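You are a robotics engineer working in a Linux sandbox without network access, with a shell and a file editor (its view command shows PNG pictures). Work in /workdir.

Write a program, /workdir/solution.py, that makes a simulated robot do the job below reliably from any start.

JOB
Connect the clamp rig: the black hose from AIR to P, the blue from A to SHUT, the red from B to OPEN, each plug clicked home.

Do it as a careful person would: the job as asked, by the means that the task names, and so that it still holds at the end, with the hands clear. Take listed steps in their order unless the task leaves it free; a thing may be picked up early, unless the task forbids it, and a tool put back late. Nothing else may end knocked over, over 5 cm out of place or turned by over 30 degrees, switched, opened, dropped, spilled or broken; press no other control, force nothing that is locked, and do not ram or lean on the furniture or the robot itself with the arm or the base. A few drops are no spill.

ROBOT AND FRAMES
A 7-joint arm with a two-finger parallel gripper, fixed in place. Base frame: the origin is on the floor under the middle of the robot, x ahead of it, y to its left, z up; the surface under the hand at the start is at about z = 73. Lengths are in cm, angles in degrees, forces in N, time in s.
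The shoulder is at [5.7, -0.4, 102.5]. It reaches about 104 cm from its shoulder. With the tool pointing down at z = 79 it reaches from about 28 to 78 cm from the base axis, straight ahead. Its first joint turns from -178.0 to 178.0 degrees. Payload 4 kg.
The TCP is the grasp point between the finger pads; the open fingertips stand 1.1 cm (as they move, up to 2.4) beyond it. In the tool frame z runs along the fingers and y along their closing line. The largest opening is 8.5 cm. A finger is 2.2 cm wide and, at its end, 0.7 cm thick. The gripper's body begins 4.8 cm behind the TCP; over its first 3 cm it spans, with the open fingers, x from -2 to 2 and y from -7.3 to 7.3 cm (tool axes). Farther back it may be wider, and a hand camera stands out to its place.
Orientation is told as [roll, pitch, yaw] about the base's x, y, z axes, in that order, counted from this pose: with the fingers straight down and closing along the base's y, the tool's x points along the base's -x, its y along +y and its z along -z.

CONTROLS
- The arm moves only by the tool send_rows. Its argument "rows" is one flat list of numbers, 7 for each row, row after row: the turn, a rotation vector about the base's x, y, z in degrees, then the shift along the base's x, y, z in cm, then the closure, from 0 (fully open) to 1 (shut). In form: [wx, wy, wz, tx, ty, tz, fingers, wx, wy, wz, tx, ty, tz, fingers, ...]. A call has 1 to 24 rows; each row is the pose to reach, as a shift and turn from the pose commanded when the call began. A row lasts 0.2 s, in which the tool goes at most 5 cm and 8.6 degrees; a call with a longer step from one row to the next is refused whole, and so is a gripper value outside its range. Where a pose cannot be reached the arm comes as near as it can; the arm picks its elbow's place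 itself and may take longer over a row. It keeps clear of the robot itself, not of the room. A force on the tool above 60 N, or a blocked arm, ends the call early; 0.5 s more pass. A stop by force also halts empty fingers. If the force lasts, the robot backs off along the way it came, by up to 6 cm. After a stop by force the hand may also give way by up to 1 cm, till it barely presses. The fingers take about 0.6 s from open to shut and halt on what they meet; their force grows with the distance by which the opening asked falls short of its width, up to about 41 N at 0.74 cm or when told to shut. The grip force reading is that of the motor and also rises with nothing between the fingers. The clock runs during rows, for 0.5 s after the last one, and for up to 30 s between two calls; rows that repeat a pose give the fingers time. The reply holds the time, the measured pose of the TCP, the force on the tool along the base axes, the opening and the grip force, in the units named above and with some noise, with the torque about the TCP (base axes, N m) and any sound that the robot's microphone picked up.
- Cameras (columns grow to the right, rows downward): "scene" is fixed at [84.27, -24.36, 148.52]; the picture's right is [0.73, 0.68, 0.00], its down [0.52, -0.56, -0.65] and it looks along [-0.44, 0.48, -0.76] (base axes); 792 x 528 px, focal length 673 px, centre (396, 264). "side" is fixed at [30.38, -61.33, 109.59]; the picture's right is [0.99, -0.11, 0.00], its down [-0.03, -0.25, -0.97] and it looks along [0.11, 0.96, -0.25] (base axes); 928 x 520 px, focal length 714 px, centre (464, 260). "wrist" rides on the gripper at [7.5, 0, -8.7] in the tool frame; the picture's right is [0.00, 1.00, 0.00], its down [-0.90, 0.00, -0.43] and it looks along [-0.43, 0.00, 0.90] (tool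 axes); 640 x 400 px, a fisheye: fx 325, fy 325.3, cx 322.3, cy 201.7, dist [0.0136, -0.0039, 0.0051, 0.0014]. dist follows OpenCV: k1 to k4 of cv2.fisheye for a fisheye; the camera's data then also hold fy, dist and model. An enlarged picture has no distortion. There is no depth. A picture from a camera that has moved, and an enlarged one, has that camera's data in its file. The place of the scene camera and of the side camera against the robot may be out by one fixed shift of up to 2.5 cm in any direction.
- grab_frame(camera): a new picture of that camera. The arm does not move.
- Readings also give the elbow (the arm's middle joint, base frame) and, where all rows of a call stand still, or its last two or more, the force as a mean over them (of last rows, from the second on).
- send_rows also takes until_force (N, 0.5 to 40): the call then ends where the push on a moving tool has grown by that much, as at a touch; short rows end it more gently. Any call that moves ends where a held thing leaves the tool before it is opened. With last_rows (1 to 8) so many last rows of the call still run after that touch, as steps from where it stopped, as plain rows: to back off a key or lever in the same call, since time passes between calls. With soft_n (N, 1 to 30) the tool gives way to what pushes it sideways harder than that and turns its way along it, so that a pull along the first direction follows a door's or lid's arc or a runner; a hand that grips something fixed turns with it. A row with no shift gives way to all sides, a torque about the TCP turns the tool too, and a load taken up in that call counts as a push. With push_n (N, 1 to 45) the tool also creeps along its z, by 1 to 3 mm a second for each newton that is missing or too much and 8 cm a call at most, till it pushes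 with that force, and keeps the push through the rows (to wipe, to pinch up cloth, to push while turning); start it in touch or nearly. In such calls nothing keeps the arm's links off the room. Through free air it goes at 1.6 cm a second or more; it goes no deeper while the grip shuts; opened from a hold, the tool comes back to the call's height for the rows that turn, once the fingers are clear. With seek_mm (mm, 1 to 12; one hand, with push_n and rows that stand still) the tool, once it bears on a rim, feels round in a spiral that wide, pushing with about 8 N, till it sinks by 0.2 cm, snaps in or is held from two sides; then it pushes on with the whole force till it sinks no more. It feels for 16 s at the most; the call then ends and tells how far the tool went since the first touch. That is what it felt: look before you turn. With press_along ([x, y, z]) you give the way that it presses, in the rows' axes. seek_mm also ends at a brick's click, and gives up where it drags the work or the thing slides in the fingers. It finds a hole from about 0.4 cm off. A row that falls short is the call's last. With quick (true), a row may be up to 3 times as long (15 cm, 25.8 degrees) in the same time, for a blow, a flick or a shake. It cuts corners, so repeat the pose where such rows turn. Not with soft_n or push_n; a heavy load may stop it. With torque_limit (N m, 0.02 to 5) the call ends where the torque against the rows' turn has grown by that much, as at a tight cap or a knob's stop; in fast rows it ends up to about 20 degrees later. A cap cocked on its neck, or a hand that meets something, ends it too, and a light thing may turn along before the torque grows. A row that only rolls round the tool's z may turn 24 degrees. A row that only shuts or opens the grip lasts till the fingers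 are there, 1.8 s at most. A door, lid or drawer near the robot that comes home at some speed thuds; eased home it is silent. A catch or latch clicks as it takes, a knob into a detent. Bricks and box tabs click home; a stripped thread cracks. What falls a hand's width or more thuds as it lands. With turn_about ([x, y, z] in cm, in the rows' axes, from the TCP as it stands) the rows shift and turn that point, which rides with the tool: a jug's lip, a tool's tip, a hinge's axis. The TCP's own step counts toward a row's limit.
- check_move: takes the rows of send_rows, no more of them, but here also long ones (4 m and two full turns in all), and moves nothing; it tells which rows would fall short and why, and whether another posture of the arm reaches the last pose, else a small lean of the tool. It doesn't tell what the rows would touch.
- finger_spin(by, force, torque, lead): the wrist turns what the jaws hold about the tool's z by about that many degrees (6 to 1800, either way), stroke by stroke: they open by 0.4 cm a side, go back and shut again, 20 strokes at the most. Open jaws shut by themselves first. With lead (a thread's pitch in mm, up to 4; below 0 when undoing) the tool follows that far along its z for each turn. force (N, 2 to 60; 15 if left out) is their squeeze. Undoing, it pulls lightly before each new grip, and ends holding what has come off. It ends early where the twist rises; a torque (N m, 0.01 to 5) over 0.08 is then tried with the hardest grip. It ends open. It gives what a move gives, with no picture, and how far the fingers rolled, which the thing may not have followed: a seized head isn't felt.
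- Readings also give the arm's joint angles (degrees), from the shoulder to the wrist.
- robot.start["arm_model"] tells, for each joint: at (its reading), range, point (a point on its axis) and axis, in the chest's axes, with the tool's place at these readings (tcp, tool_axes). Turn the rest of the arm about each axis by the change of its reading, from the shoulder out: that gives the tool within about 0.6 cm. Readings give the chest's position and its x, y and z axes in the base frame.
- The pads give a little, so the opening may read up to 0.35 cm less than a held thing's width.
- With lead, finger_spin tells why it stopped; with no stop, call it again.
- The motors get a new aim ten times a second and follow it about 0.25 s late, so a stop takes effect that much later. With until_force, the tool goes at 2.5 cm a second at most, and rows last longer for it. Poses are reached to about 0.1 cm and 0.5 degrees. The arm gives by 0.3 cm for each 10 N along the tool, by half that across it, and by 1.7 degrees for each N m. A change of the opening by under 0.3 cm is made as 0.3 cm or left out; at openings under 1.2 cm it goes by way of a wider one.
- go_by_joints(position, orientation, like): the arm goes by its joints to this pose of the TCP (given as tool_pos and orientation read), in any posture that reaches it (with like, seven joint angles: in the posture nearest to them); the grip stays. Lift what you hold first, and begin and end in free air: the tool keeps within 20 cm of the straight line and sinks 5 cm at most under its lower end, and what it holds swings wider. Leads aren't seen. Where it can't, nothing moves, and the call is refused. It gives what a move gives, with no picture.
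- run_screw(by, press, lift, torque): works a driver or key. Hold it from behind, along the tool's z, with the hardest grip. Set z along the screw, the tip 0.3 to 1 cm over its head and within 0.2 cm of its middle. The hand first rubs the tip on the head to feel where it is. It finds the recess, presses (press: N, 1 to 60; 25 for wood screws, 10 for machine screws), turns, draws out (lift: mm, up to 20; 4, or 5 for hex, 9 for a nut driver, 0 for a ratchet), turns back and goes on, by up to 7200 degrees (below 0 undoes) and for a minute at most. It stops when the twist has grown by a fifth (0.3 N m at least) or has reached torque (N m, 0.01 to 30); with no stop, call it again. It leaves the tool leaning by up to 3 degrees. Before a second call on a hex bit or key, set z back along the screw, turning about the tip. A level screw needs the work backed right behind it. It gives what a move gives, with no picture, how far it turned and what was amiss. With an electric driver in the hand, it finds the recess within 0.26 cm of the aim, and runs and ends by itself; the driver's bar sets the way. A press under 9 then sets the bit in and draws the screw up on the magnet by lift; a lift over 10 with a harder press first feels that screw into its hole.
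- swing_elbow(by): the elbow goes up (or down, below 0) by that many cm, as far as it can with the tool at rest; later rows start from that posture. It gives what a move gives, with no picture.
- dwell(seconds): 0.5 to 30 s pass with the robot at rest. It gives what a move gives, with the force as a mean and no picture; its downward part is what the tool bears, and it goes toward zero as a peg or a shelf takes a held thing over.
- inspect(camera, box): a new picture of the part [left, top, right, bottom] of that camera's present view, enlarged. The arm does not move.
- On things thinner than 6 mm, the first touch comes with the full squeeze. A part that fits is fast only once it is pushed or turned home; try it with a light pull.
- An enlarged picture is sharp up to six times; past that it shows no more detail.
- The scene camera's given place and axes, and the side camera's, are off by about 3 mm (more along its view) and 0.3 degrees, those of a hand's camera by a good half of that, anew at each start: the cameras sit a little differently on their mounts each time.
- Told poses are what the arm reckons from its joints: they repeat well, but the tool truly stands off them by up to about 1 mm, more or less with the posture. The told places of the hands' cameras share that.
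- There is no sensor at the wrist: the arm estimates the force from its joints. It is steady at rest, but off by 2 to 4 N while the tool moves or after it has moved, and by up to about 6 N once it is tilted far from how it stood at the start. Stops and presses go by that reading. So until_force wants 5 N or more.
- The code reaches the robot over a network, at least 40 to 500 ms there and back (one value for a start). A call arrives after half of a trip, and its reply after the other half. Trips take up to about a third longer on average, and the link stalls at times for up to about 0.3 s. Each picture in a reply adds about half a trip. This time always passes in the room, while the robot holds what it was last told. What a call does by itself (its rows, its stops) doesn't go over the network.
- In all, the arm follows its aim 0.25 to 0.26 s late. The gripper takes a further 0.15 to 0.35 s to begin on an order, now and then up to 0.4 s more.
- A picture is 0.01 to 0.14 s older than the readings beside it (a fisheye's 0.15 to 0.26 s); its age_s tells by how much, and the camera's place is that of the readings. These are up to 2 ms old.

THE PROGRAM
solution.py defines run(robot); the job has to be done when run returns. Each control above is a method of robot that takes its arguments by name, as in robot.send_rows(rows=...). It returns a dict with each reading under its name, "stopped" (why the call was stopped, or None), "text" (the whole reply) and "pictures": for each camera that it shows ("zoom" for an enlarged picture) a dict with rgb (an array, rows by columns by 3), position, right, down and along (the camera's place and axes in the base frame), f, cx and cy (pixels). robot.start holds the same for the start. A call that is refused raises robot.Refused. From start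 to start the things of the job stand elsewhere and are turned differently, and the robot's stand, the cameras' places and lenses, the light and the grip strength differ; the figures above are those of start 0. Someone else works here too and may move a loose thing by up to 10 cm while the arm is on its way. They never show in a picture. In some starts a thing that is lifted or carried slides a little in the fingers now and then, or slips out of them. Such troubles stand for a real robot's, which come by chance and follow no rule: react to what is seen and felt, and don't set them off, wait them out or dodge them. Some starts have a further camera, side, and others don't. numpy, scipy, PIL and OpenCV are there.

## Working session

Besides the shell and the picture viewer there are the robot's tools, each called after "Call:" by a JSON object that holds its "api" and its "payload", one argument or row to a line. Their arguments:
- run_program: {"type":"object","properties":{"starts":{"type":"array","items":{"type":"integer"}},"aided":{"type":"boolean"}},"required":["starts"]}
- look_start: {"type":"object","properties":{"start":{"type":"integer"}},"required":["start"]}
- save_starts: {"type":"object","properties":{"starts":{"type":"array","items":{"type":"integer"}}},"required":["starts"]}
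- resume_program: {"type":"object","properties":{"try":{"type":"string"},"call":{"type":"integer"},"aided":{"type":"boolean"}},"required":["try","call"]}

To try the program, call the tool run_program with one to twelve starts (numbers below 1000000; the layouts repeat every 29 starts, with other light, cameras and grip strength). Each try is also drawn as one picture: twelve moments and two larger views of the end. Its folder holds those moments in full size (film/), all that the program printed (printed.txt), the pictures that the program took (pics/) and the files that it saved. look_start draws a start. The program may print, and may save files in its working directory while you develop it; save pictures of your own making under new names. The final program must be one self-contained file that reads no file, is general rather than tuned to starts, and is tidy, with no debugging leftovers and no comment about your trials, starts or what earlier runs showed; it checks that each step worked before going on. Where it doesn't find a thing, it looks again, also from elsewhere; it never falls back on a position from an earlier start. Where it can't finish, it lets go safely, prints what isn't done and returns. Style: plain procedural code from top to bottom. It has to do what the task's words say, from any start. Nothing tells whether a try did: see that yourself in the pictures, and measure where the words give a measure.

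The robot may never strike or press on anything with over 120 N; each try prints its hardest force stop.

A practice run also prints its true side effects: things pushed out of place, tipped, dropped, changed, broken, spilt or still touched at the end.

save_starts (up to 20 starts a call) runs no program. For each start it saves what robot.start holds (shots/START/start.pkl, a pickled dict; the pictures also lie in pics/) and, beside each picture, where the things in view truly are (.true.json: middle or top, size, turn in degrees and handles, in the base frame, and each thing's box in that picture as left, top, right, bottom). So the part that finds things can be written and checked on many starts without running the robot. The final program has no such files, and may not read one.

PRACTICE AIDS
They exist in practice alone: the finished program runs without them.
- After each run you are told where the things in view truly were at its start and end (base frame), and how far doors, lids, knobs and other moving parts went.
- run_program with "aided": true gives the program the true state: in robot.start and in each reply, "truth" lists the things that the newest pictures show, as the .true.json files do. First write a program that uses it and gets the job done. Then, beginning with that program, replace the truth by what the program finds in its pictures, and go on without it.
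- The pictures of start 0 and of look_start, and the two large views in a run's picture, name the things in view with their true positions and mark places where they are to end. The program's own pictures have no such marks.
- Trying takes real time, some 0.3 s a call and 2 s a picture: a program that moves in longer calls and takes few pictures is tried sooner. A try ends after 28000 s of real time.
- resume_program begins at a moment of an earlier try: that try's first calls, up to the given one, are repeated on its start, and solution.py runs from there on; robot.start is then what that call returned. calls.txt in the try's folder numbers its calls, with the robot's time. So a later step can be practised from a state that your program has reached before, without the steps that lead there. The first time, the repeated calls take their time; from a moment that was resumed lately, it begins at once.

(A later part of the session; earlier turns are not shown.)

View /workdir/tmp/w0.png

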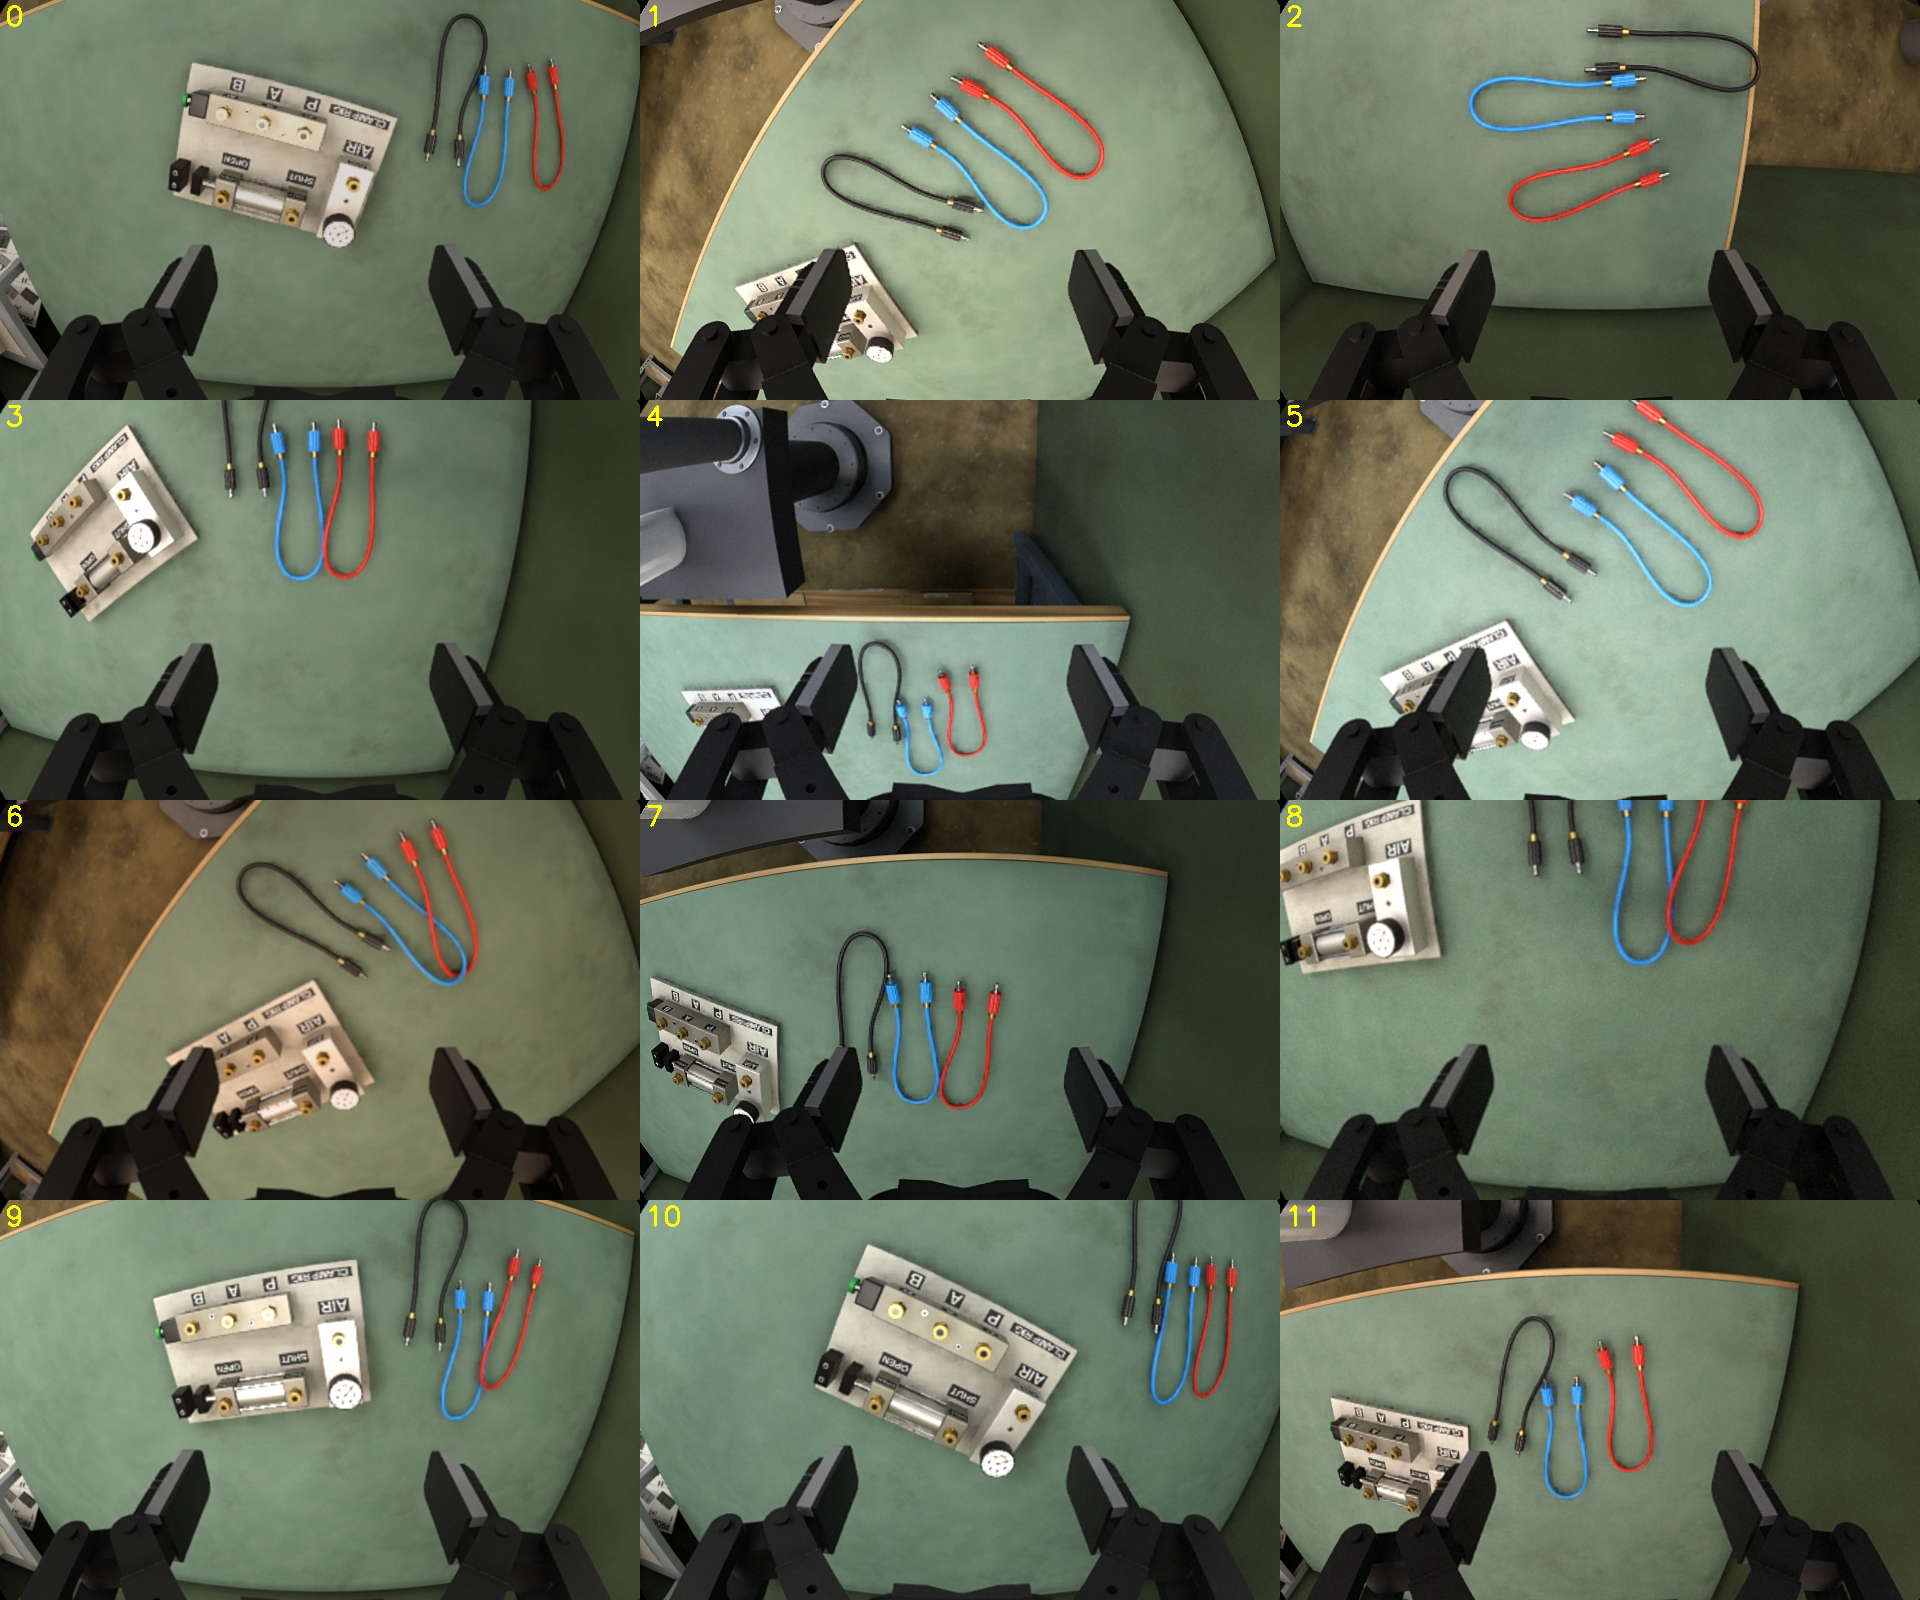

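View /workdir/tmp/s0.png

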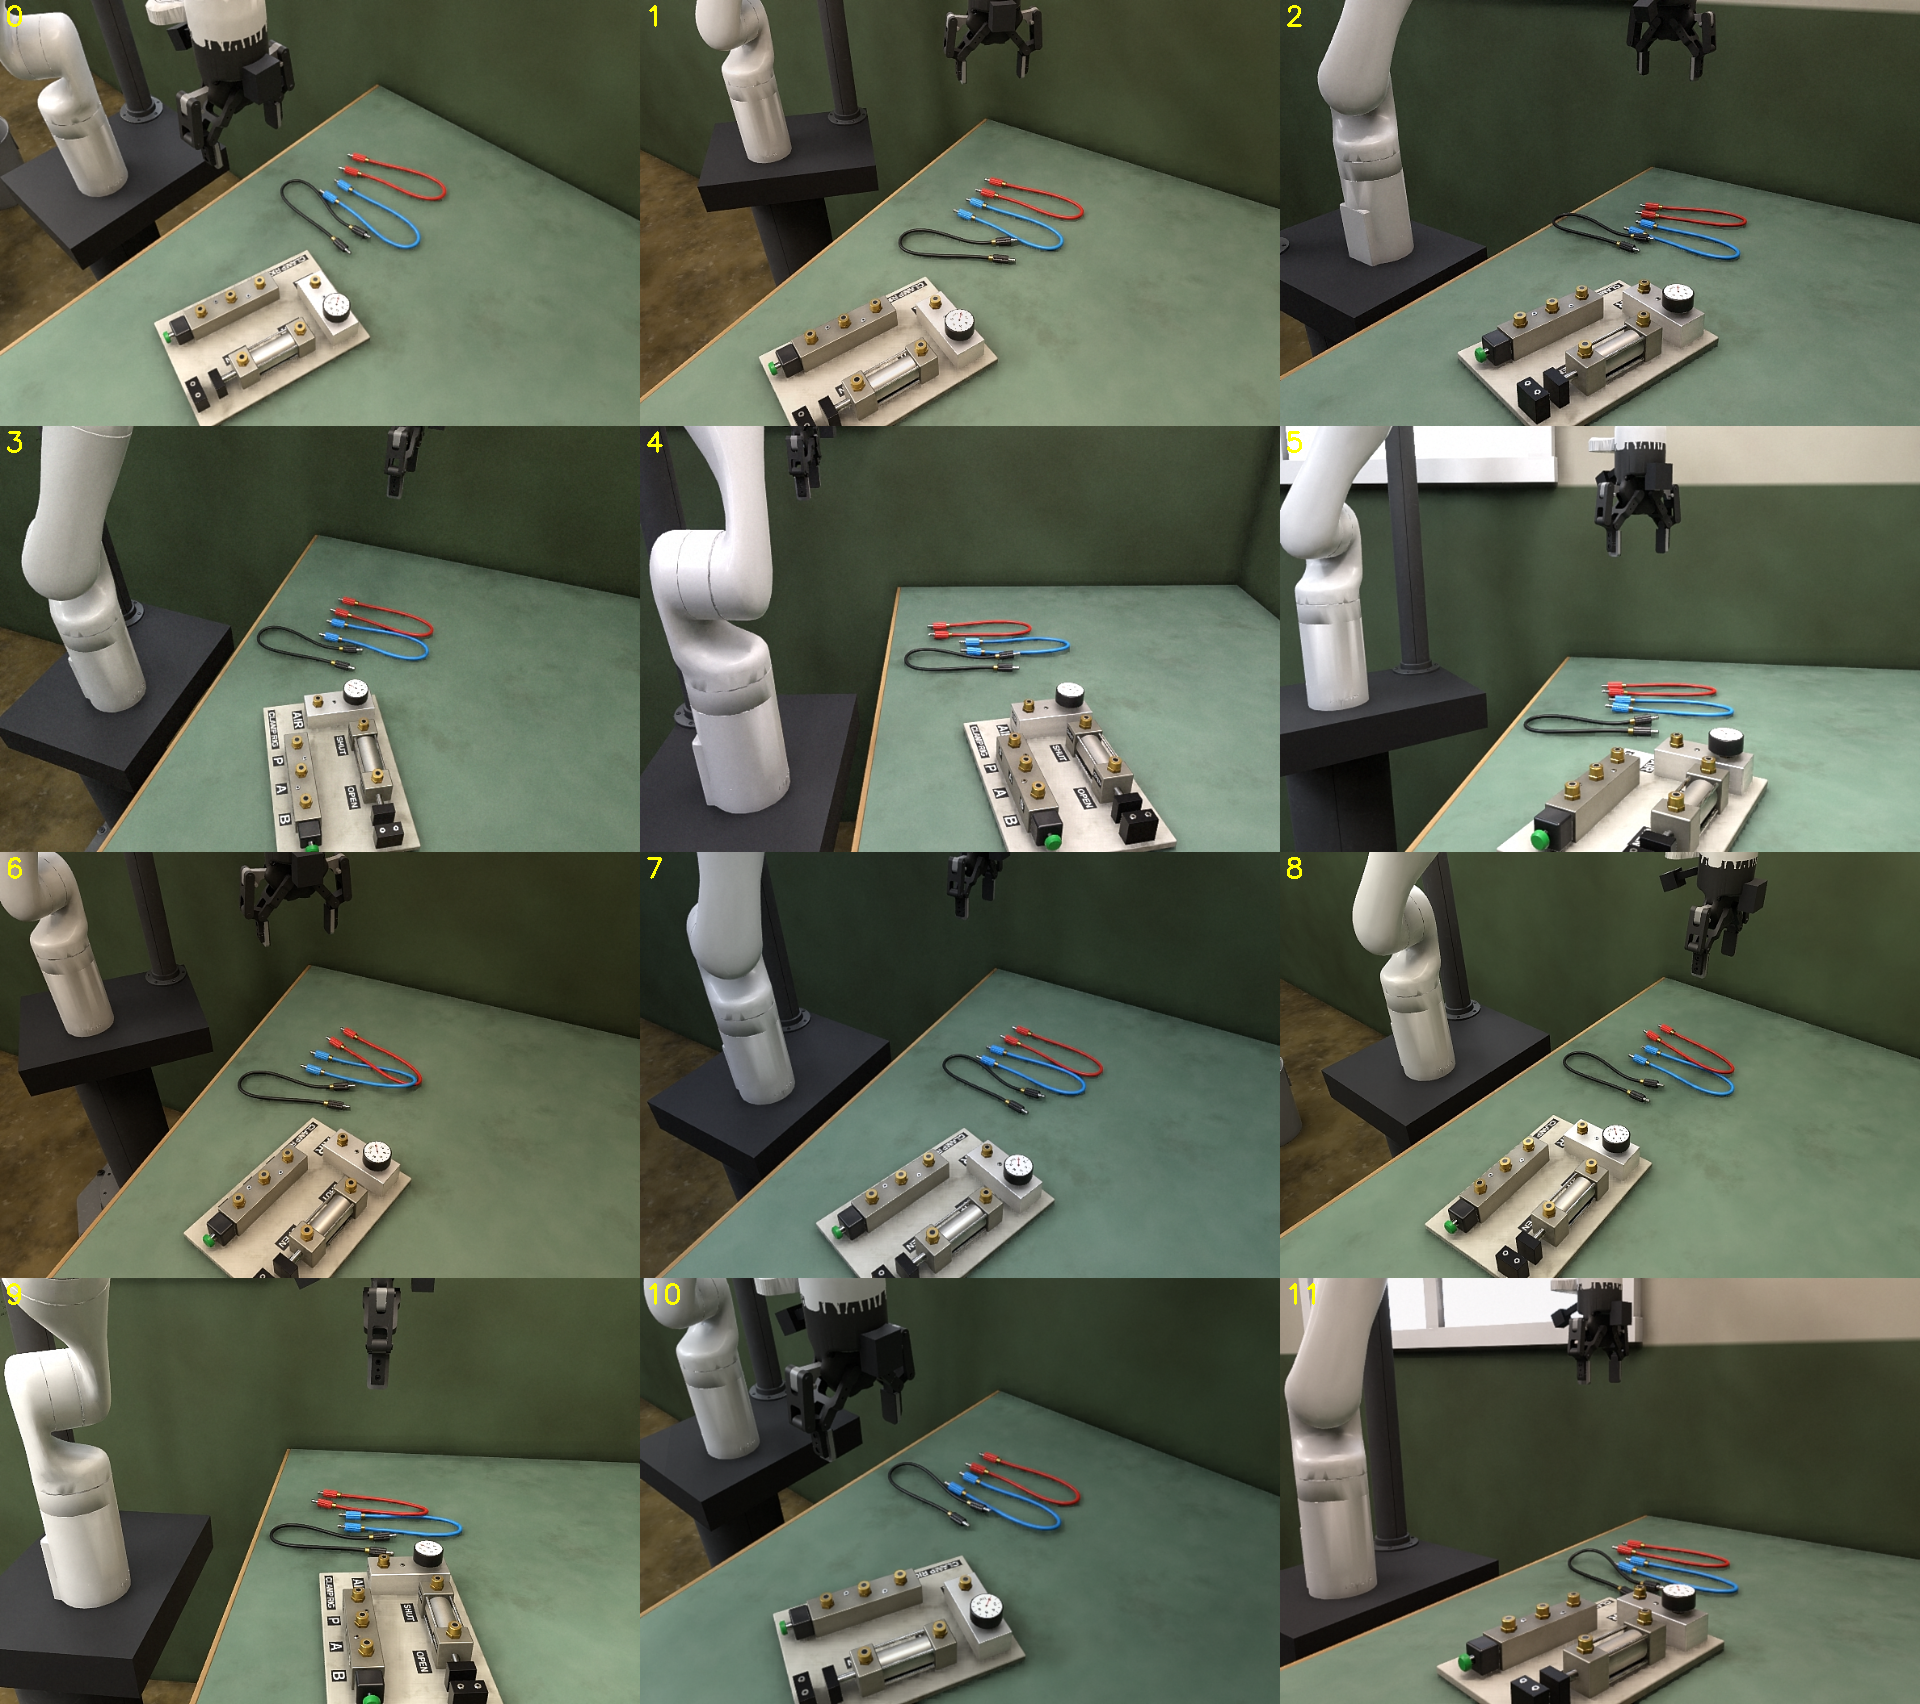

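```bash
cd /workdir; python3 -c "
import pickle,json,numpy as np,glob
for s in range(40):
    d=pickle.load(open(f'shots/{s}/start.pkl','rb'))
    rig=None;pl={}
    for f in glob.glob(f'shots/{s}/pics/*.true.json'):
      for t in json.load(open(f))['things']:
        if 'rig' in t['name']: rig=t
        elif 'plug' in t['name']: pl[(t['name'],tuple(t['centre']))]=t
        elif 'hose' not in t['name']: print('OTHER',t['name'])
    P=np.array([t['centre'] for t in pl.values()])
    print(s,d['tool_pos'],'rig',rig and (rig['centre'],rig['yaw'],rig['size']),'plugs',len(P),P.min(0),P.max(0),list(d['pictures']),d['joint angles'])
"
```

```text
0 [45.78, 4.52, 105.37] rig ([51.2, -1.5, 76.6], -106.0, [27.0, 19.0, 7.3]) plugs 6 [37.4 18.9 73.7] [49.9 37.5 73.9] ['scene', 'wrist', 'side'] [-36.9, 23.8, -63.3, 88.8, 21.4, 80.6, 152.1]
1 [33.88, 40.65, 100.36] rig ([63.4, 17.7, 76.6], -68.0, [27.0, 19.0, 7.3]) plugs 6 [26.4 36.  73.7] [47.9 44.2 73.9] ['scene', 'wrist', 'side'] [55.2, 26.9, -0.2, 79.1, 0.1, 73.9, 124.5]
2 [40.48, -32.93, 101.56] rig None plugs 6 [ 30.2 -32.6  73.7] [ 47.4 -26.9  73.9] ['scene', 'wrist', 'side'] [-40.6, 24.3, 5.1, 81.0, -2.2, 74.8, -134.3]
3 [44.67, 30.97, 105.43] rig ([45.5, -1.9, 76.6], -61.0, [27.0, 19.0, 7.3]) plugs 6 [34.9 19.4 73.7] [40.1 37.1 73.9] ['scene', 'wrist', 'side'] [36.4, 26.0, -3.6, 71.3, 1.6, 82.8, 140.2]
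4 [7.02, 45.43, 101.44] rig None plugs 6 [29.1 30.1 73.7] [41.6 47.1 73.9] ['scene', 'wrist', 'side'] [86.6, 21.6, -2.8, 85.5, 1.1, 72.9, 90.5]
5 [37.38, 37.98, 99.64] rig ([63.2, 17.9, 76.6], -65.0, [27.0, 19.0, 7.3]) plugs 6 [25.  32.8 73.7] [45.1 42.7 73.9] ['scene', 'wrist', 'side'] [49.3, 27.2, -1.5, 80.1, 0.7, 72.6, 129.1]
6 [38.46, 33.0, 103.64] rig ([60.9, 24.6, 76.6], -61.0, [27.0, 19.0, 7.3]) plugs 6 [27.8 36.1 73.7] [44.7 46.7 73.9] ['scene', 'wrist', 'side'] [43.6, 21.9, -2.5, 81.0, 1.0, 77.1, 133.8]
7 [27.79, 34.32, 99.74] rig None plugs 6 [35.2 17.6 73.7] [46.5 38.2 73.9] ['scene', 'wrist', 'side'] [56.5, 16.1, -1.1, 96.8, 0.3, 67.1, 122.4]
8 [49.13, 23.41, 99.24] rig ([43.2, -9.4, 76.6], -88.0, [27.0, 19.0, 7.3]) plugs 6 [32.7 16.5 73.7] [41.4 38.3 73.9] ['scene', 'wrist', 'side'] [8.4, 30.9, -33.1, 80.2, 17.0, 73.7, 137.6]
9 [43.55, 2.35, 105.76] rig ([47.7, -5.3, 76.6], -82.0, [27.0, 19.0, 7.3]) plugs 6 [35.  13.9 73.7] [45.6 32.6 73.9] ['scene', 'wrist', 'side'] [125.8, -40.0, 80.1, 95.4, 39.4, 92.2, 133.0]
10 [53.5, -9.45, 100.94] rig ([58.7, -12.1, 76.6], -117.0, [27.0, 19.0, 7.3]) plugs 6 [44.2 10.4 73.7] [51.3 27.1 73.9] ['scene', 'wrist', 'side'] [14.1, 28.9, 41.5, 81.2, -19.2, 77.1, -151.9]
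11 [25.54, 38.24, 103.93] rig None plugs 6 [29.8 22.5 73.7] [43.  42.7 73.9] ['scene', 'wrist', 'side'] [60.8, 17.3, -2.6, 87.0, 0.8, 75.6, 116.4]
12 [40.44, 10.68, 109.09] rig ([49.2, -4.7, 76.6], -95.0, [27.0, 19.0, 7.3]) plugs 6 [38.4 16.3 73.7] [50.4 37.9 73.9] ['scene', 'wrist', 'side'] [-39.9, 25.7, -85.2, 89.5, 25.6, 88.3, 134.5]
13 [24.34, 42.16, 101.44] rig None plugs 6 [42.5 23.7 73.7] [57.6 42.9 73.9] ['scene', 'wrist', 'side'] [65.9, 22.2, -0.5, 84.6, 0.2, 73.3, 113.7]
14 [47.15, 26.95, 107.7] rig ([47.5, -0.9, 76.6], -70.0, [27.0, 19.0, 7.3]) plugs 6 [34.2 21.  73.7] [43.7 42.4 73.9] ['scene', 'wrist', 'side'] [24.8, 25.9, -14.1, 68.1, 6.1, 86.7, 142.2]
15 [50.04, -21.19, 103.93] rig ([50.3, -10.2, 76.6], -66.0, [27.0, 19.0, 7.3]) plugs 6 [39.6 13.  73.7] [42.8 33.1 73.9] ['scene', 'wrist', 'side'] [-2.0, 27.9, 39.6, 76.3, -17.6, 81.8, -139.1]
16 [34.85, 30.0, 107.59] rig None plugs 6 [39.3 15.4 73.7] [51.  31.9 73.9] ['scene', 'wrist', 'side'] [43.5, 14.6, -3.2, 84.0, 0.8, 81.4, 133.3]
17 [45.26, 8.14, 103.44] rig ([44.3, -2.6, 76.6], -63.0, [27.0, 19.0, 7.3]) plugs 6 [35.2 17.  73.7] [47.1 38.2 73.8] ['scene', 'wrist', 'side'] [-32.1, 25.4, -64.2, 91.4, 23.2, 77.9, 145.2]
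18 [48.25, 24.94, 102.65] rig ([50.8, 5.0, 76.6], -75.0, [27.0, 19.0, 7.3]) plugs 6 [40.2 28.7 73.7] [47.5 47.3 73.9] ['scene', 'wrist', 'side'] [14.7, 28.3, -26.1, 75.8, 12.3, 78.6, 139.6]
19 [32.28, 33.2, 108.84] rig ([56.0, 20.1, 76.6], -51.0, [27.0, 19.0, 7.3]) plugs 6 [20.2 33.2 73.7] [35.7 46.6 73.9] ['scene', 'wrist', 'side'] [52.4, 15.3, 1.3, 80.7, -0.4, 84.1, 128.9]
20 [46.62, 15.61, 105.43] rig ([49.5, -5.6, 76.6], -85.0, [27.0, 19.0, 7.3]) plugs 6 [36.2 17.4 73.7] [44.  37.8 73.9] ['scene', 'wrist', 'side'] [-11.5, 24.6, -49.5, 82.7, 18.7, 81.2, 141.7]
21 [11.99, 44.39, 98.22] rig None plugs 6 [26.9 33.2 73.7] [42.2 44.2 73.9] ['scene', 'wrist', 'side'] [79.0, 22.3, -4.5, 90.8, 1.8, 67.0, 96.1]
22 [41.36, 19.98, 105.36] rig ([47.4, 5.3, 76.6], -101.0, [27.0, 19.0, 7.3]) plugs 6 [40.1 24.9 73.7] [51.  41.9 74.2] ['scene', 'wrist', 'side'] [3.1, 16.9, -35.1, 88.4, 9.8, 77.7, 140.9]
23 [36.03, 28.56, 101.79] rig None plugs 6 [39.6  8.5 73.7] [46.9 28.  73.9] ['scene', 'wrist', 'side'] [38.6, 16.4, -6.2, 92.6, 1.9, 71.2, 134.8]
24 [11.95, 35.73, 108.18] rig None plugs 6 [45.2 30.1 73.7] [56.1 48.2 73.9] ['scene', 'wrist', 'side'] [80.0, 7.1, -0.5, 92.3, 0.1, 80.6, 99.5]
25 [41.51, 19.81, 106.79] rig None plugs 6 [40.4 15.9 73.7] [53.5 32.1 73.9] ['scene', 'wrist', 'side'] [3.4, 16.5, -34.5, 86.1, 9.4, 80.3, 141.6]
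26 [15.83, 39.7, 104.64] rig None plugs 6 [35.1 21.2 73.7] [42.8 37.6 73.9] ['scene', 'wrist', 'side'] [76.2, 14.3, 0.5, 89.9, -0.1, 75.8, 104.2]
27 [44.24, 12.47, 104.54] rig ([57.4, -6.8, 76.6], -97.0, [27.0, 19.0, 7.3]) plugs 6 [45.2 14.1 73.7] [57.2 32.3 73.9] ['scene', 'wrist', 'side'] [-24.9, 24.4, -62.8, 89.7, 22.0, 79.4, 140.1]
28 [49.58, -22.85, 100.79] rig None plugs 6 [ 19.4 -35.4  73.7] [ 42.9 -30.   73.9] ['scene', 'wrist', 'side'] [-3.7, 29.6, 39.8, 79.8, -18.9, 77.3, -136.1]
29 [44.74, -10.76, 103.68] rig ([51.2, -1.5, 76.6], -106.0, [27.0, 19.0, 7.3]) plugs 6 [37.4 18.9 73.7] [49.9 37.5 73.9] ['scene', 'wrist', 'side'] [12.6, 15.0, 36.9, 93.4, -9.3, 74.6, -154.2]
30 [21.45, 38.8, 99.67] rig None plugs 6 [26.4 36.  73.7] [47.9 44.2 73.9] ['scene', 'wrist', 'side'] [68.0, 17.5, -0.1, 94.8, 0.0, 67.6, 111.9]
31 [44.41, -11.84, 106.33] rig None plugs 6 [ 30.2 -32.6  73.7] [ 47.4 -26.9  73.9] ['scene', 'wrist', 'side'] [0.6, 13.0, 23.0, 89.2, -5.2, 78.8, -157.2]
32 [18.51, 42.06, 101.8] rig None plugs 6 [34.9 19.4 73.7] [40.1 37.1 73.9] ['scene', 'wrist', 'side'] [70.2, 19.5, -4.3, 88.0, 1.5, 72.6, 105.3]
33 [32.31, 32.74, 98.88] rig ([44.5, 1.6, 76.6], -80.0, [27.0, 19.0, 7.3]) plugs 6 [29.1 30.1 73.7] [41.6 47.1 73.9] ['scene', 'wrist', 'side'] [46.1, 18.6, -6.6, 95.2, 2.3, 66.4, 126.7]
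34 [28.1, 36.42, 104.19] rig None plugs 6 [25.  32.8 73.7] [45.1 42.7 73.9] ['scene', 'wrist', 'side'] [58.0, 16.7, -0.8, 87.3, 0.2, 76.0, 121.2]
35 [41.54, 19.52, 106.41] rig ([60.9, 24.6, 76.6], -61.0, [27.0, 19.0, 7.3]) plugs 6 [27.8 36.1 73.7] [44.7 46.7 73.9] ['scene', 'wrist', 'side'] [2.8, 16.6, -34.8, 86.8, 9.5, 79.8, 141.7]
36 [53.67, -8.61, 101.72] rig ([45.3, -7.1, 76.6], -108.0, [27.0, 19.0, 7.3]) plugs 6 [35.2 17.6 73.7] [46.5 38.2 73.9] ['scene', 'wrist', 'side'] [17.0, 29.2, 45.0, 80.4, -20.6, 78.7, -151.7]
37 [42.38, 17.73, 103.17] rig ([43.2, -9.4, 76.6], -88.0, [27.0, 19.0, 7.3]) plugs 6 [32.7 16.5 73.7] [41.4 38.3 73.9] ['scene', 'wrist', 'side'] [-2.6, 18.3, -38.4, 91.6, 11.7, 74.2, 142.5]
38 [43.52, 17.07, 105.83] rig ([47.7, -5.3, 76.6], -82.0, [27.0, 19.0, 7.3]) plugs 6 [35.  13.9 73.7] [45.6 32.6 73.9] ['scene', 'wrist', 'side'] [-9.5, 20.7, -48.1, 86.1, 15.4, 80.2, 140.5]
39 [46.64, 28.0, 99.27] rig None plugs 6 [44.2 10.4 73.7] [51.3 27.2 73.9] ['scene', 'wrist', 'side'] [25.3, 28.3, -14.5, 80.0, 7.1, 72.4, 139.7]
```

```bash
cd /workdir; cat > lib0.py <<'EOF'
import numpy as np, cv2, pickle
from scipy.spatial.transform import Rotation as Rot
R0 = np.diag([-1.0, 1.0, -1.0])
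def pose_of(r):
    return np.array(r['tool_pos'],float), Rot.from_euler('xyz', r['orientation'], degrees=True).as_matrix() @ R0
def rotv(v): return Rot.from_rotvec(np.array(v,float), degrees=True).as_matrix()
S={}
def init(robot):
    S['r']=robot; S['p'],S['R']=pose_of(robot.start); S['g']=0.0; S['last']=robot.start
def move(p,R=None,g=None,step=4.0,astep=7.5,hold=1,**kw):
    robot=S['r']
    p=np.array(p,float); R=S['R'] if R is None else R
    g=S['g'] if g is None else g
    while True:
        d=p-S['p']; w=Rot.from_matrix(R@S['R'].T).as_rotvec(degrees=True)
        n=max(1,int(np.ceil(max(np.linalg.norm(d)/step,np.linalg.norm(w)/astep))))
        m=min(n,24-hold)
        rows=[]
        for i in range(1,m+1): rows+=list(w*i/n)+list(d*i/n)+[g]
        if m==n: rows+=rows[-7:]*hold
        r=robot.send_rows(rows=[float(x) for x in rows],**kw)
        S['p']=S['p']+d*m/n; S['R']=rotv(w*m/n)@S['R']; S['g']=g; S['last']=r
        if r['stopped']:
            S['p'],S['R']=pose_of(r); return r
        if m==n: return r
def brief(r):
    return f"t={r['time_s']} p={r['tool_pos']} o={r['orientation']} F={r['force']} T={r['torque']} w={r['width']} ff={r['finger_force']} q={r['joint angles']} stop={r['stopped']}"
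EOF
cat > body.py <<'EOF'
def run(robot):
    init(robot)
    print(robot.start.keys())
    T={}
    for t in robot.start['truth'] if isinstance(robot.start['truth'],list) else robot.start['truth']['things']:
        T.setdefault(t['name'],[]).append(t)
    print(robot.start['truth'])
    c=np.array(T['clamp rig'][0]['centre'])
    shots=[]
    def shot(box=None,cam='wrist'):
        r=robot.grab_frame(camera=cam) if box is None else robot.inspect(camera=cam,box=box)
        print(r['text']); print({k:{a:(b if a!='rgb' else b.shape) for a,b in v.items()} for k,v in r['pictures'].items()})
        shots.append(r)
    # camera straight down
    Rd=rotv([0,25.4,0])@R0
    r=move([c[0],c[1],92],Rd)
    print(r['text'],r.keys(),r['pictures'].keys())
    shot()
    shot([160,100,480,300])
    shot([270,170,370,230])
    r=move([c[0],c[1]+8,86],Rd); shot(); shot([160,100,480,300])
    r=move([c[0],c[1]-8,86],Rd); shot(); shot([160,100,480,300])
    r=move([c[0]+6,c[1],86],Rd); shot(); shot([160,100,480,300])
    pl=np.array(T['black plug'][0]['centre'])
    r=move([pl[0],pl[1],86],Rd); shot()
    r=move([pl[0]+2,pl[1]-2,78],Rd); shot(); shot([220,130,420,270])
    pl=np.array(T['blue plug'][0]['centre'])
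    r=move([pl[0]+2,pl[1]+2,78],Rd); shot(); shot([220,130,420,270])
    shot([380,180,560,330],'scene')
    shot([380,280,620,400],'side')
    pickle.dump(shots,open('shots.pkl','wb'))
EOF
cat lib0.py body.py > solution.py
```

```text
(no output)
```

Call:
{"api": "run_program", "payload": {
  "starts": [0],
  "aided": true
}}

```text
start 0: the program ran to its end; ended at 12 s after 23 calls; force stops 0; side effects: none; picture: runs/003_start0/film.png
truly, at the start (base frame, cm): black hose middle [39.2, 22.1, 73.5]; black plug middle [49.9, 23.2, 73.9], turned -83.0 degrees; black plug middle [49.4, 18.9, 73.7], turned -95.0 degrees; blue hose middle [50.7, 28.1, 73.5]; blue plug middle [40.3, 25.8, 73.9], turned 102.0 degrees; blue plug middle [40.2, 29.9, 73.7], turned 92.0 degrees; red hose middle [48.0, 38.9, 73.5]; red plug middle [38.8, 33.4, 73.9], turned 122.0 degrees; red plug middle [37.4, 37.5, 73.7], turned 110.0 degrees; clamp rig middle [51.2, -1.5, 76.6], turned -106.0 degrees
truly, at the end (base frame, cm): black hose middle [39.2, 22.1, 73.5]; black plug middle [49.9, 23.2, 73.9], turned -83.0 degrees; black plug middle [49.4, 18.9, 73.7], turned -95.0 degrees; blue hose middle [50.7, 28.1, 73.5]; blue plug middle [40.3, 25.8, 73.9], turned 102.0 degrees; blue plug middle [40.2, 29.9, 73.7], turned 92.0 degrees; red hose middle [48.0, 38.9, 73.5]; red plug middle [38.8, 33.4, 73.9], turned 122.0 degrees; red plug middle [37.4, 37.5, 73.7], turned 110.0 degrees; clamp rig middle [51.2, -1.5, 76.6], turned -106.0 degrees
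0e+00, -9.0e-04]), 'down': array([ 1.    , -0.0048,  0.0021]), 'along': array([ 0.0021, -0.001 , -1.    ]), 'f': 577.6, 'cx': 325.2, 'cy': 323.4, 'age_s': 0.223, 'rgb': (640, 640, 3)}}
taken
{'wrist': {'position': array([46.82, 23.15, 97.09]), 'right': array([ 0.0043,  1.    , -0.0016]), 'down': array([ 1.    , -0.0043,  0.0022]), 'along': array([ 0.0022, -0.0016, -1.    ]), 'f': 325.0, 'cx': 322.3, 'cy': 201.7, 'fy': 325.3, 'dist': array([ 0.0136, -0.0039,  0.0051,  0.0014]), 'model': 'fisheye', 'age_s': 0.205, 'rgb': (400, 640, 3)}}
taken
{'wrist': {'position': array([48.84, 21.11, 89.09]), 'right': array([ 0.0045,  1.    , -0.001 ]), 'down': array([ 1.    , -0.0045,  0.0016]), 'along': array([ 0.0016, -0.0011, -1.    ]), 'f': 325.0, 'cx': 322.3, 'cy': 201.7, 'fy': 325.3, 'dist': array([ 0.0136, -0.0039,  0.0051,  0.0014]), 'model': 'fisheye', 'age_s': 0.207, 'rgb': (400, 640, 3)}}
3.05 times; it has an f, cx and cy of its own
{'zoom': {'position': array([48.84, 21.12, 89.1 ]), 'right': array([ 0.0044,  1.    , -0.0011]), 'down': array([ 1.    , -0.0044,  0.0017]), 'along': array([ 0.0017, -0.0011, -1.    ]), 'f': 992.1, 'cx': 327.8, 'cy': 325.4, 'age_s': 0.22, 'rgb': (640, 640, 3)}}
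taken
{'wrist': {'position': array([39.22, 27.71, 89.15]), 'right': array([ 3.8e-03,  1.0e+00, -8.0e-04]), 'down': array([ 1.    , -0.0038,  0.0024]), 'along': array([ 2.4e-03, -8.0e-04, -1.0e+00]), 'f': 325.0, 'cx': 322.3, 'cy': 201.7, 'fy': 325.3, 'dist': array([ 0.0136, -0.0039,  0.0051,  0.0014]), 'model': 'fisheye', 'age_s': 0.206, 'rgb': (400, 640, 3)}}
3.05 times; it has an f, cx and cy of its own
{'zoom': {'position': array([39.22, 27.71, 89.14]), 'right': array([ 4.e-03,  1.e+00, -7.e-04]), 'down': array([ 1.    , -0.004 ,  0.0022]), 'along': array([ 2.2e-03, -7.0e-04, -1.0e+00]), 'f': 992.1, 'cx': 327.8, 'cy': 325.4, 'age_s': 0.22, 'rgb': (640, 640, 3)}}
3.52 times; it has an f, cx and cy of its own
{'zoom': {'position': array([ 84.27, -24.36, 148.52]), 'right': array([0.7336, 0.6796, 0.    ]), 'down': array([ 0.5166, -0.5576, -0.6498]), 'along': array([-0.4416,  0.4767, -0.7601]), 'f': 2369.6, 'cx': 135.5, 'cy': 295.7, 'age_s': 0.099, 'rgb': (528, 792, 3)}}
3.87 times; it has an f, cx and cy of its own
{'zoom': {'position': array([ 30.38, -61.33, 109.59]), 'right': array([ 0.9938, -0.1109,  0.    ]), 'down': array([-0.0279, -0.2503, -0.9678]), 'along': array([ 0.1073,  0.9618, -0.2519]), 'f': 2762.1, 'cx': 324.8, 'cy': -49.3, 'age_s': 0.09, 'rgb': (520, 928, 3)}}
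```

```bash
cd /workdir; ls -R runs/003_start0 | head -80; head -c 5000 runs/003_start0/printed.txt; cat runs/003_start0/calls.txt | cut -c1-200
```

```text
runs/003_start0:
calls.txt
film
film.png
pics
printed.txt
shots.pkl
solution.py

runs/003_start0/film:
00_0s.png
01_0s.png
02_5s.png
03_5s.png
04_5s.png
05_5s.png
06_10s.png
07_10s.png
08_10s.png
09_10s.png
10_12s.png
11_12s.png

runs/003_start0/pics:
000_scene.json
000_scene.png
000_side.json
000_side.png
000_wrist.json
000_wrist.png
002_wrist.json
002_wrist.png
003_zoom.json
003_zoom.png
004_zoom.json
004_zoom.png
006_wrist.json
006_wrist.png
007_zoom.json
007_zoom.png
009_wrist.json
009_wrist.png
010_zoom.json
010_zoom.png
013_wrist.json
013_wrist.png
014_zoom.json
014_zoom.png
016_wrist.json
016_wrist.png
019_wrist.json
019_wrist.png
020_zoom.json
020_zoom.png
022_wrist.json
022_wrist.png
023_zoom.json
023_zoom.png
024_zoom.json
024_zoom.png
025_zoom.json
025_zoom.png
dict_keys(['stopped', 'text', 'time_s', 'tool_pos', 'orientation', 'force', 'torque', 'width', 'finger_force', 'joint angles', 'elbow', 'chest position', 'chest axes', 'truth', 'pictures', 'arm_model'])
[{'name': 'black hose', 'centre': [39.2, 22.1, 73.5], 'corners': [[32.2, 21.6, 73.3], [47.3, 19.1, 73.7], [47.9, 23.1, 73.6], [32.9, 25.1, 73.5]], 'top_z': 73.7}, {'name': 'black plug', 'centre': [49.9, 23.2, 73.9], 'size': [1.4, 1.4, 4.5], 'yaw': -83.0, 'tilt': 98, 'foot_top_z': [72.6, 75.1]}, {'name': 'black plug', 'centre': [49.4, 18.9, 73.7], 'size': [1.4, 1.4, 4.5], 'yaw': -95.0, 'tilt': 90, 'foot_top_z': [72.7, 74.7]}, {'name': 'blue hose', 'centre': [50.7, 28.1, 73.5], 'corners': [[42.3, 29.9, 73.7], [42.3, 26.0, 73.6], [57.6, 26.1, 73.6], [57.8, 29.6, 73.3]], 'top_z': 73.7}, {'name': 'blue plug', 'centre': [40.3, 25.8, 73.9], 'size': [1.4,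 1.4, 4.5], 'yaw': 102.0, 'tilt': 98, 'foot_top_z': [72.6, 75.1]}, {'name': 'blue plug', 'centre': [40.2, 29.9, 73.7], 'size': [1.4, 1.4, 4.5], 'yaw': 92.0, 'tilt': 90, 'foot_top_z': [72.7, 74.7]}, {'name': 'red hose', 'centre': [48.0, 38.9, 73.5], 'corners': [[39.4, 38.2, 73.7], [40.6, 34.3, 73.6], [55.0, 38.9, 73.6], [53.8, 42.6, 73.3]], 'top_z': 73.7}, {'name': 'red plug', 'centre': [38.8, 33.4, 73.9], 'size': [1.4, 1.4, 4.5], 'yaw': 122.0, 'tilt': 98, 'foot_top_z': [72.6, 75.1]}, {'name': 'red plug', 'centre': [37.4, 37.5, 73.7], 'size': [1.4, 1.4, 4.5], 'yaw': 110.0, 'tilt': 90, 'foot_top_z': [72.7, 74.7]}, {'name': 'clamp rig', 'centre': [51.2, -1.5, 76.6], 'size': [27.0, 19.0, 7.3], 'yaw': -106.0, 'tilt': 0, 'foot_top_z': [73.0, 80.3]}]
time_s: 1.6
tool_pos: [51.16, -1.5, 91.99]
orientation: [0.1, 25.3, -0.2]
force: [3.1, 1.3, -0.1]
torque: [-0.09, 0.52, 0.04]
width: 8.52
finger_force: 0.2
joint angles: [-23.5, 53.8, -49.5, 67.6, 29.5, 98.2, 157.2]
elbow: [36.61, -14.1, 127.71]
joints allow a turn about the tool's z of: [360.0, -40.0]
chest position: [-0.01, -0.01, 102.48]
chest axes: [[1.0, 0.0, 0.0], [0.0, 1.0, 0.0], [0.0, 0.0, 1.0]] dict_keys(['stopped', 'text', 'time_s', 'tool_pos', 'orientation', 'force', 'torque', 'width', 'finger_force', 'joint angles', 'elbow', "joints allow a turn about the tool's z of", 'chest position', 'chest axes', 'truth', 'pictures']) dict_keys([])
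taken
{'wrist': {'position': array([ 48.09,  -1.57, 103.11]), 'right': array([0.0042, 1.    , 0.0015]), 'down': array([ 1.    , -0.0042,  0.0039]), 'along': array([ 0.0039,  0.0014, -1.    ]), 'f': 325.0, 'cx': 322.3, 'cy': 201.7, 'fy': 325.3, 'dist': array([ 0.0136, -0.0039,  0.0051,  0.0014]), 'model': 'fisheye', 'age_s': 0.217, 'rgb': (400, 640, 3)}}
1.78 times; it has an f, cx and cy of its own
{'zoom': {'position': array([ 48.09,  -1.56, 103.11]), 'right': array([0.0041, 1.    , 0.0013]), 'down': array([ 1.    , -0.0041,  0.0042]), 'along': array([ 0.0043,  0.0013, -1.    ]), 'f': 577.6, 'cx': 325.2, 'cy': 323.4, 'age_s': 0.208, 'rgb': (640, 640, 3)}}
6.33 times; it has an f, cx and cy of its own
{'zoom': {'position': array([ 48.08,  -1.56, 103.12]), 'right': array([0.004 , 1.    , 0.0011]), 'down': array([ 1.    , -0.0041,  0.0046]), 'along': array([ 0.0046,  0.0011, -1.    ]), 'f': 2058.2, 'cx': 334.6, 'cy': 330.9, 'age_s': 0.221, 'rgb': (640, 640, 3)}}
taken
{'wrist': {'position': array([48.12,  6.53, 97.09]), 'right': array([ 0.0044,  1.    , -0.0014]), 'down': array([ 1.    , -0.0044,  0.0014]), 'along': array([ 0.0014, -0.0014, -1.    ]), 'f': 325.0, 'cx': 322.3, 'cy': 201.7, 'fy': 325.3, 'dist': array([ 0.0136, -0.0039,  0.0051,  0.0014]), 'model': 'fisheye', 'age_s': 0.2, 'rgb': (400, 640, 3)}}
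1.78 times; it has an f, cx and cy of its own
{'zoom': {'position': array([48.12,  6.52, 97.1 ]), 'right': array([ 0.0045,  1.    , -0.001 ]), 'down': array([ 1.    , -0.0045,  0.0016]), 'along': array([ 0.0016, -0.0011, -1.    ]), 'f': 577.6, 'cx': 325.2, 'cy': 323.4, 'age_s': 0.204, 'rgb': (640, 640, 3)}}
taken
{'wrist': {'position': array([48.19, -9.54, 97.09]), 'right': array([5.2e-03, 1.0e+00, 4.0e-04]), 'down': array([ 1.    , -0.0052,  0.0018]), 'along': array([ 1.8e-03,  4.0e-04, -1.0e+00]), 'f': 325.0, 'cx': 322.3, 'cy': 201.7, 'fy': 325.3, 'dist': array([ 0.0136, -0.0039,  0.0051,  0.0014]), 'model': 'fisheye', 'age_s': 0.216, 'rgb': (400, 640, 3)}}
1.78 times; it has an f, cx and cy of its own
{'zoom': {'position': array([48.19, -9.53, 97.09]), 'right': array([ 4.7e-03,  1.0e+00, -1.0e-04]), 'down': array([ 1.    , -0.0047,  0.0017]), 'along': array([ 1.7e-03, -1.0e-04, -1.0e+00]), 'f': 577.6, 'cx': 325.2, 'cy': 323.4, 'age_s': 0.207, 'rgb': (640, 640, 3)}}
taken
{'wrist': {'position': array([54.19, -1.59, 97.15]), 'right': array([ 0.0049,  1.    , -0.0011]), 'down': array([ 1.    , -0.0049,  0.0028]), 'along': array([ 0.0028, -0.0011, -1.    ]), 'f': 325.0, 'cx': 322.3, 'cy': 201.7, 'fy': 325.3, 'dist': array([ 0.0136, -0.0039,  0.0051,  0.0014]), 'model': 'fisheye', 'age_s': 0.199, 'rgb': (400, 640, 3)}}
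1.78 times; it has an f, cx and cy of its own
{'zoom': {'positio1 1.6 s send_rows
2 1.6 s grab_frame
3 1.7 s inspect
4 1.8 s inspect
5 3.2 s send_rows
6 3.2 s grab_frame
7 3.3 s inspect
8 4.9 s send_rows
9 5.0 s grab_frame
10 5.0 s inspect
11 6.6 s send_rows
12 6.7 s grab_frame
13 6.8 s inspect
14 8.9 s send_rows
15 9.0 s grab_frame
16 10.4 s send_rows
17 10.4 s grab_frame
18 10.5 s inspect
19 12.1 s send_rows
20 12.1 s grab_frame
21 12.2 s inspect
22 12.2 s inspect
23 12.3 s inspect
```

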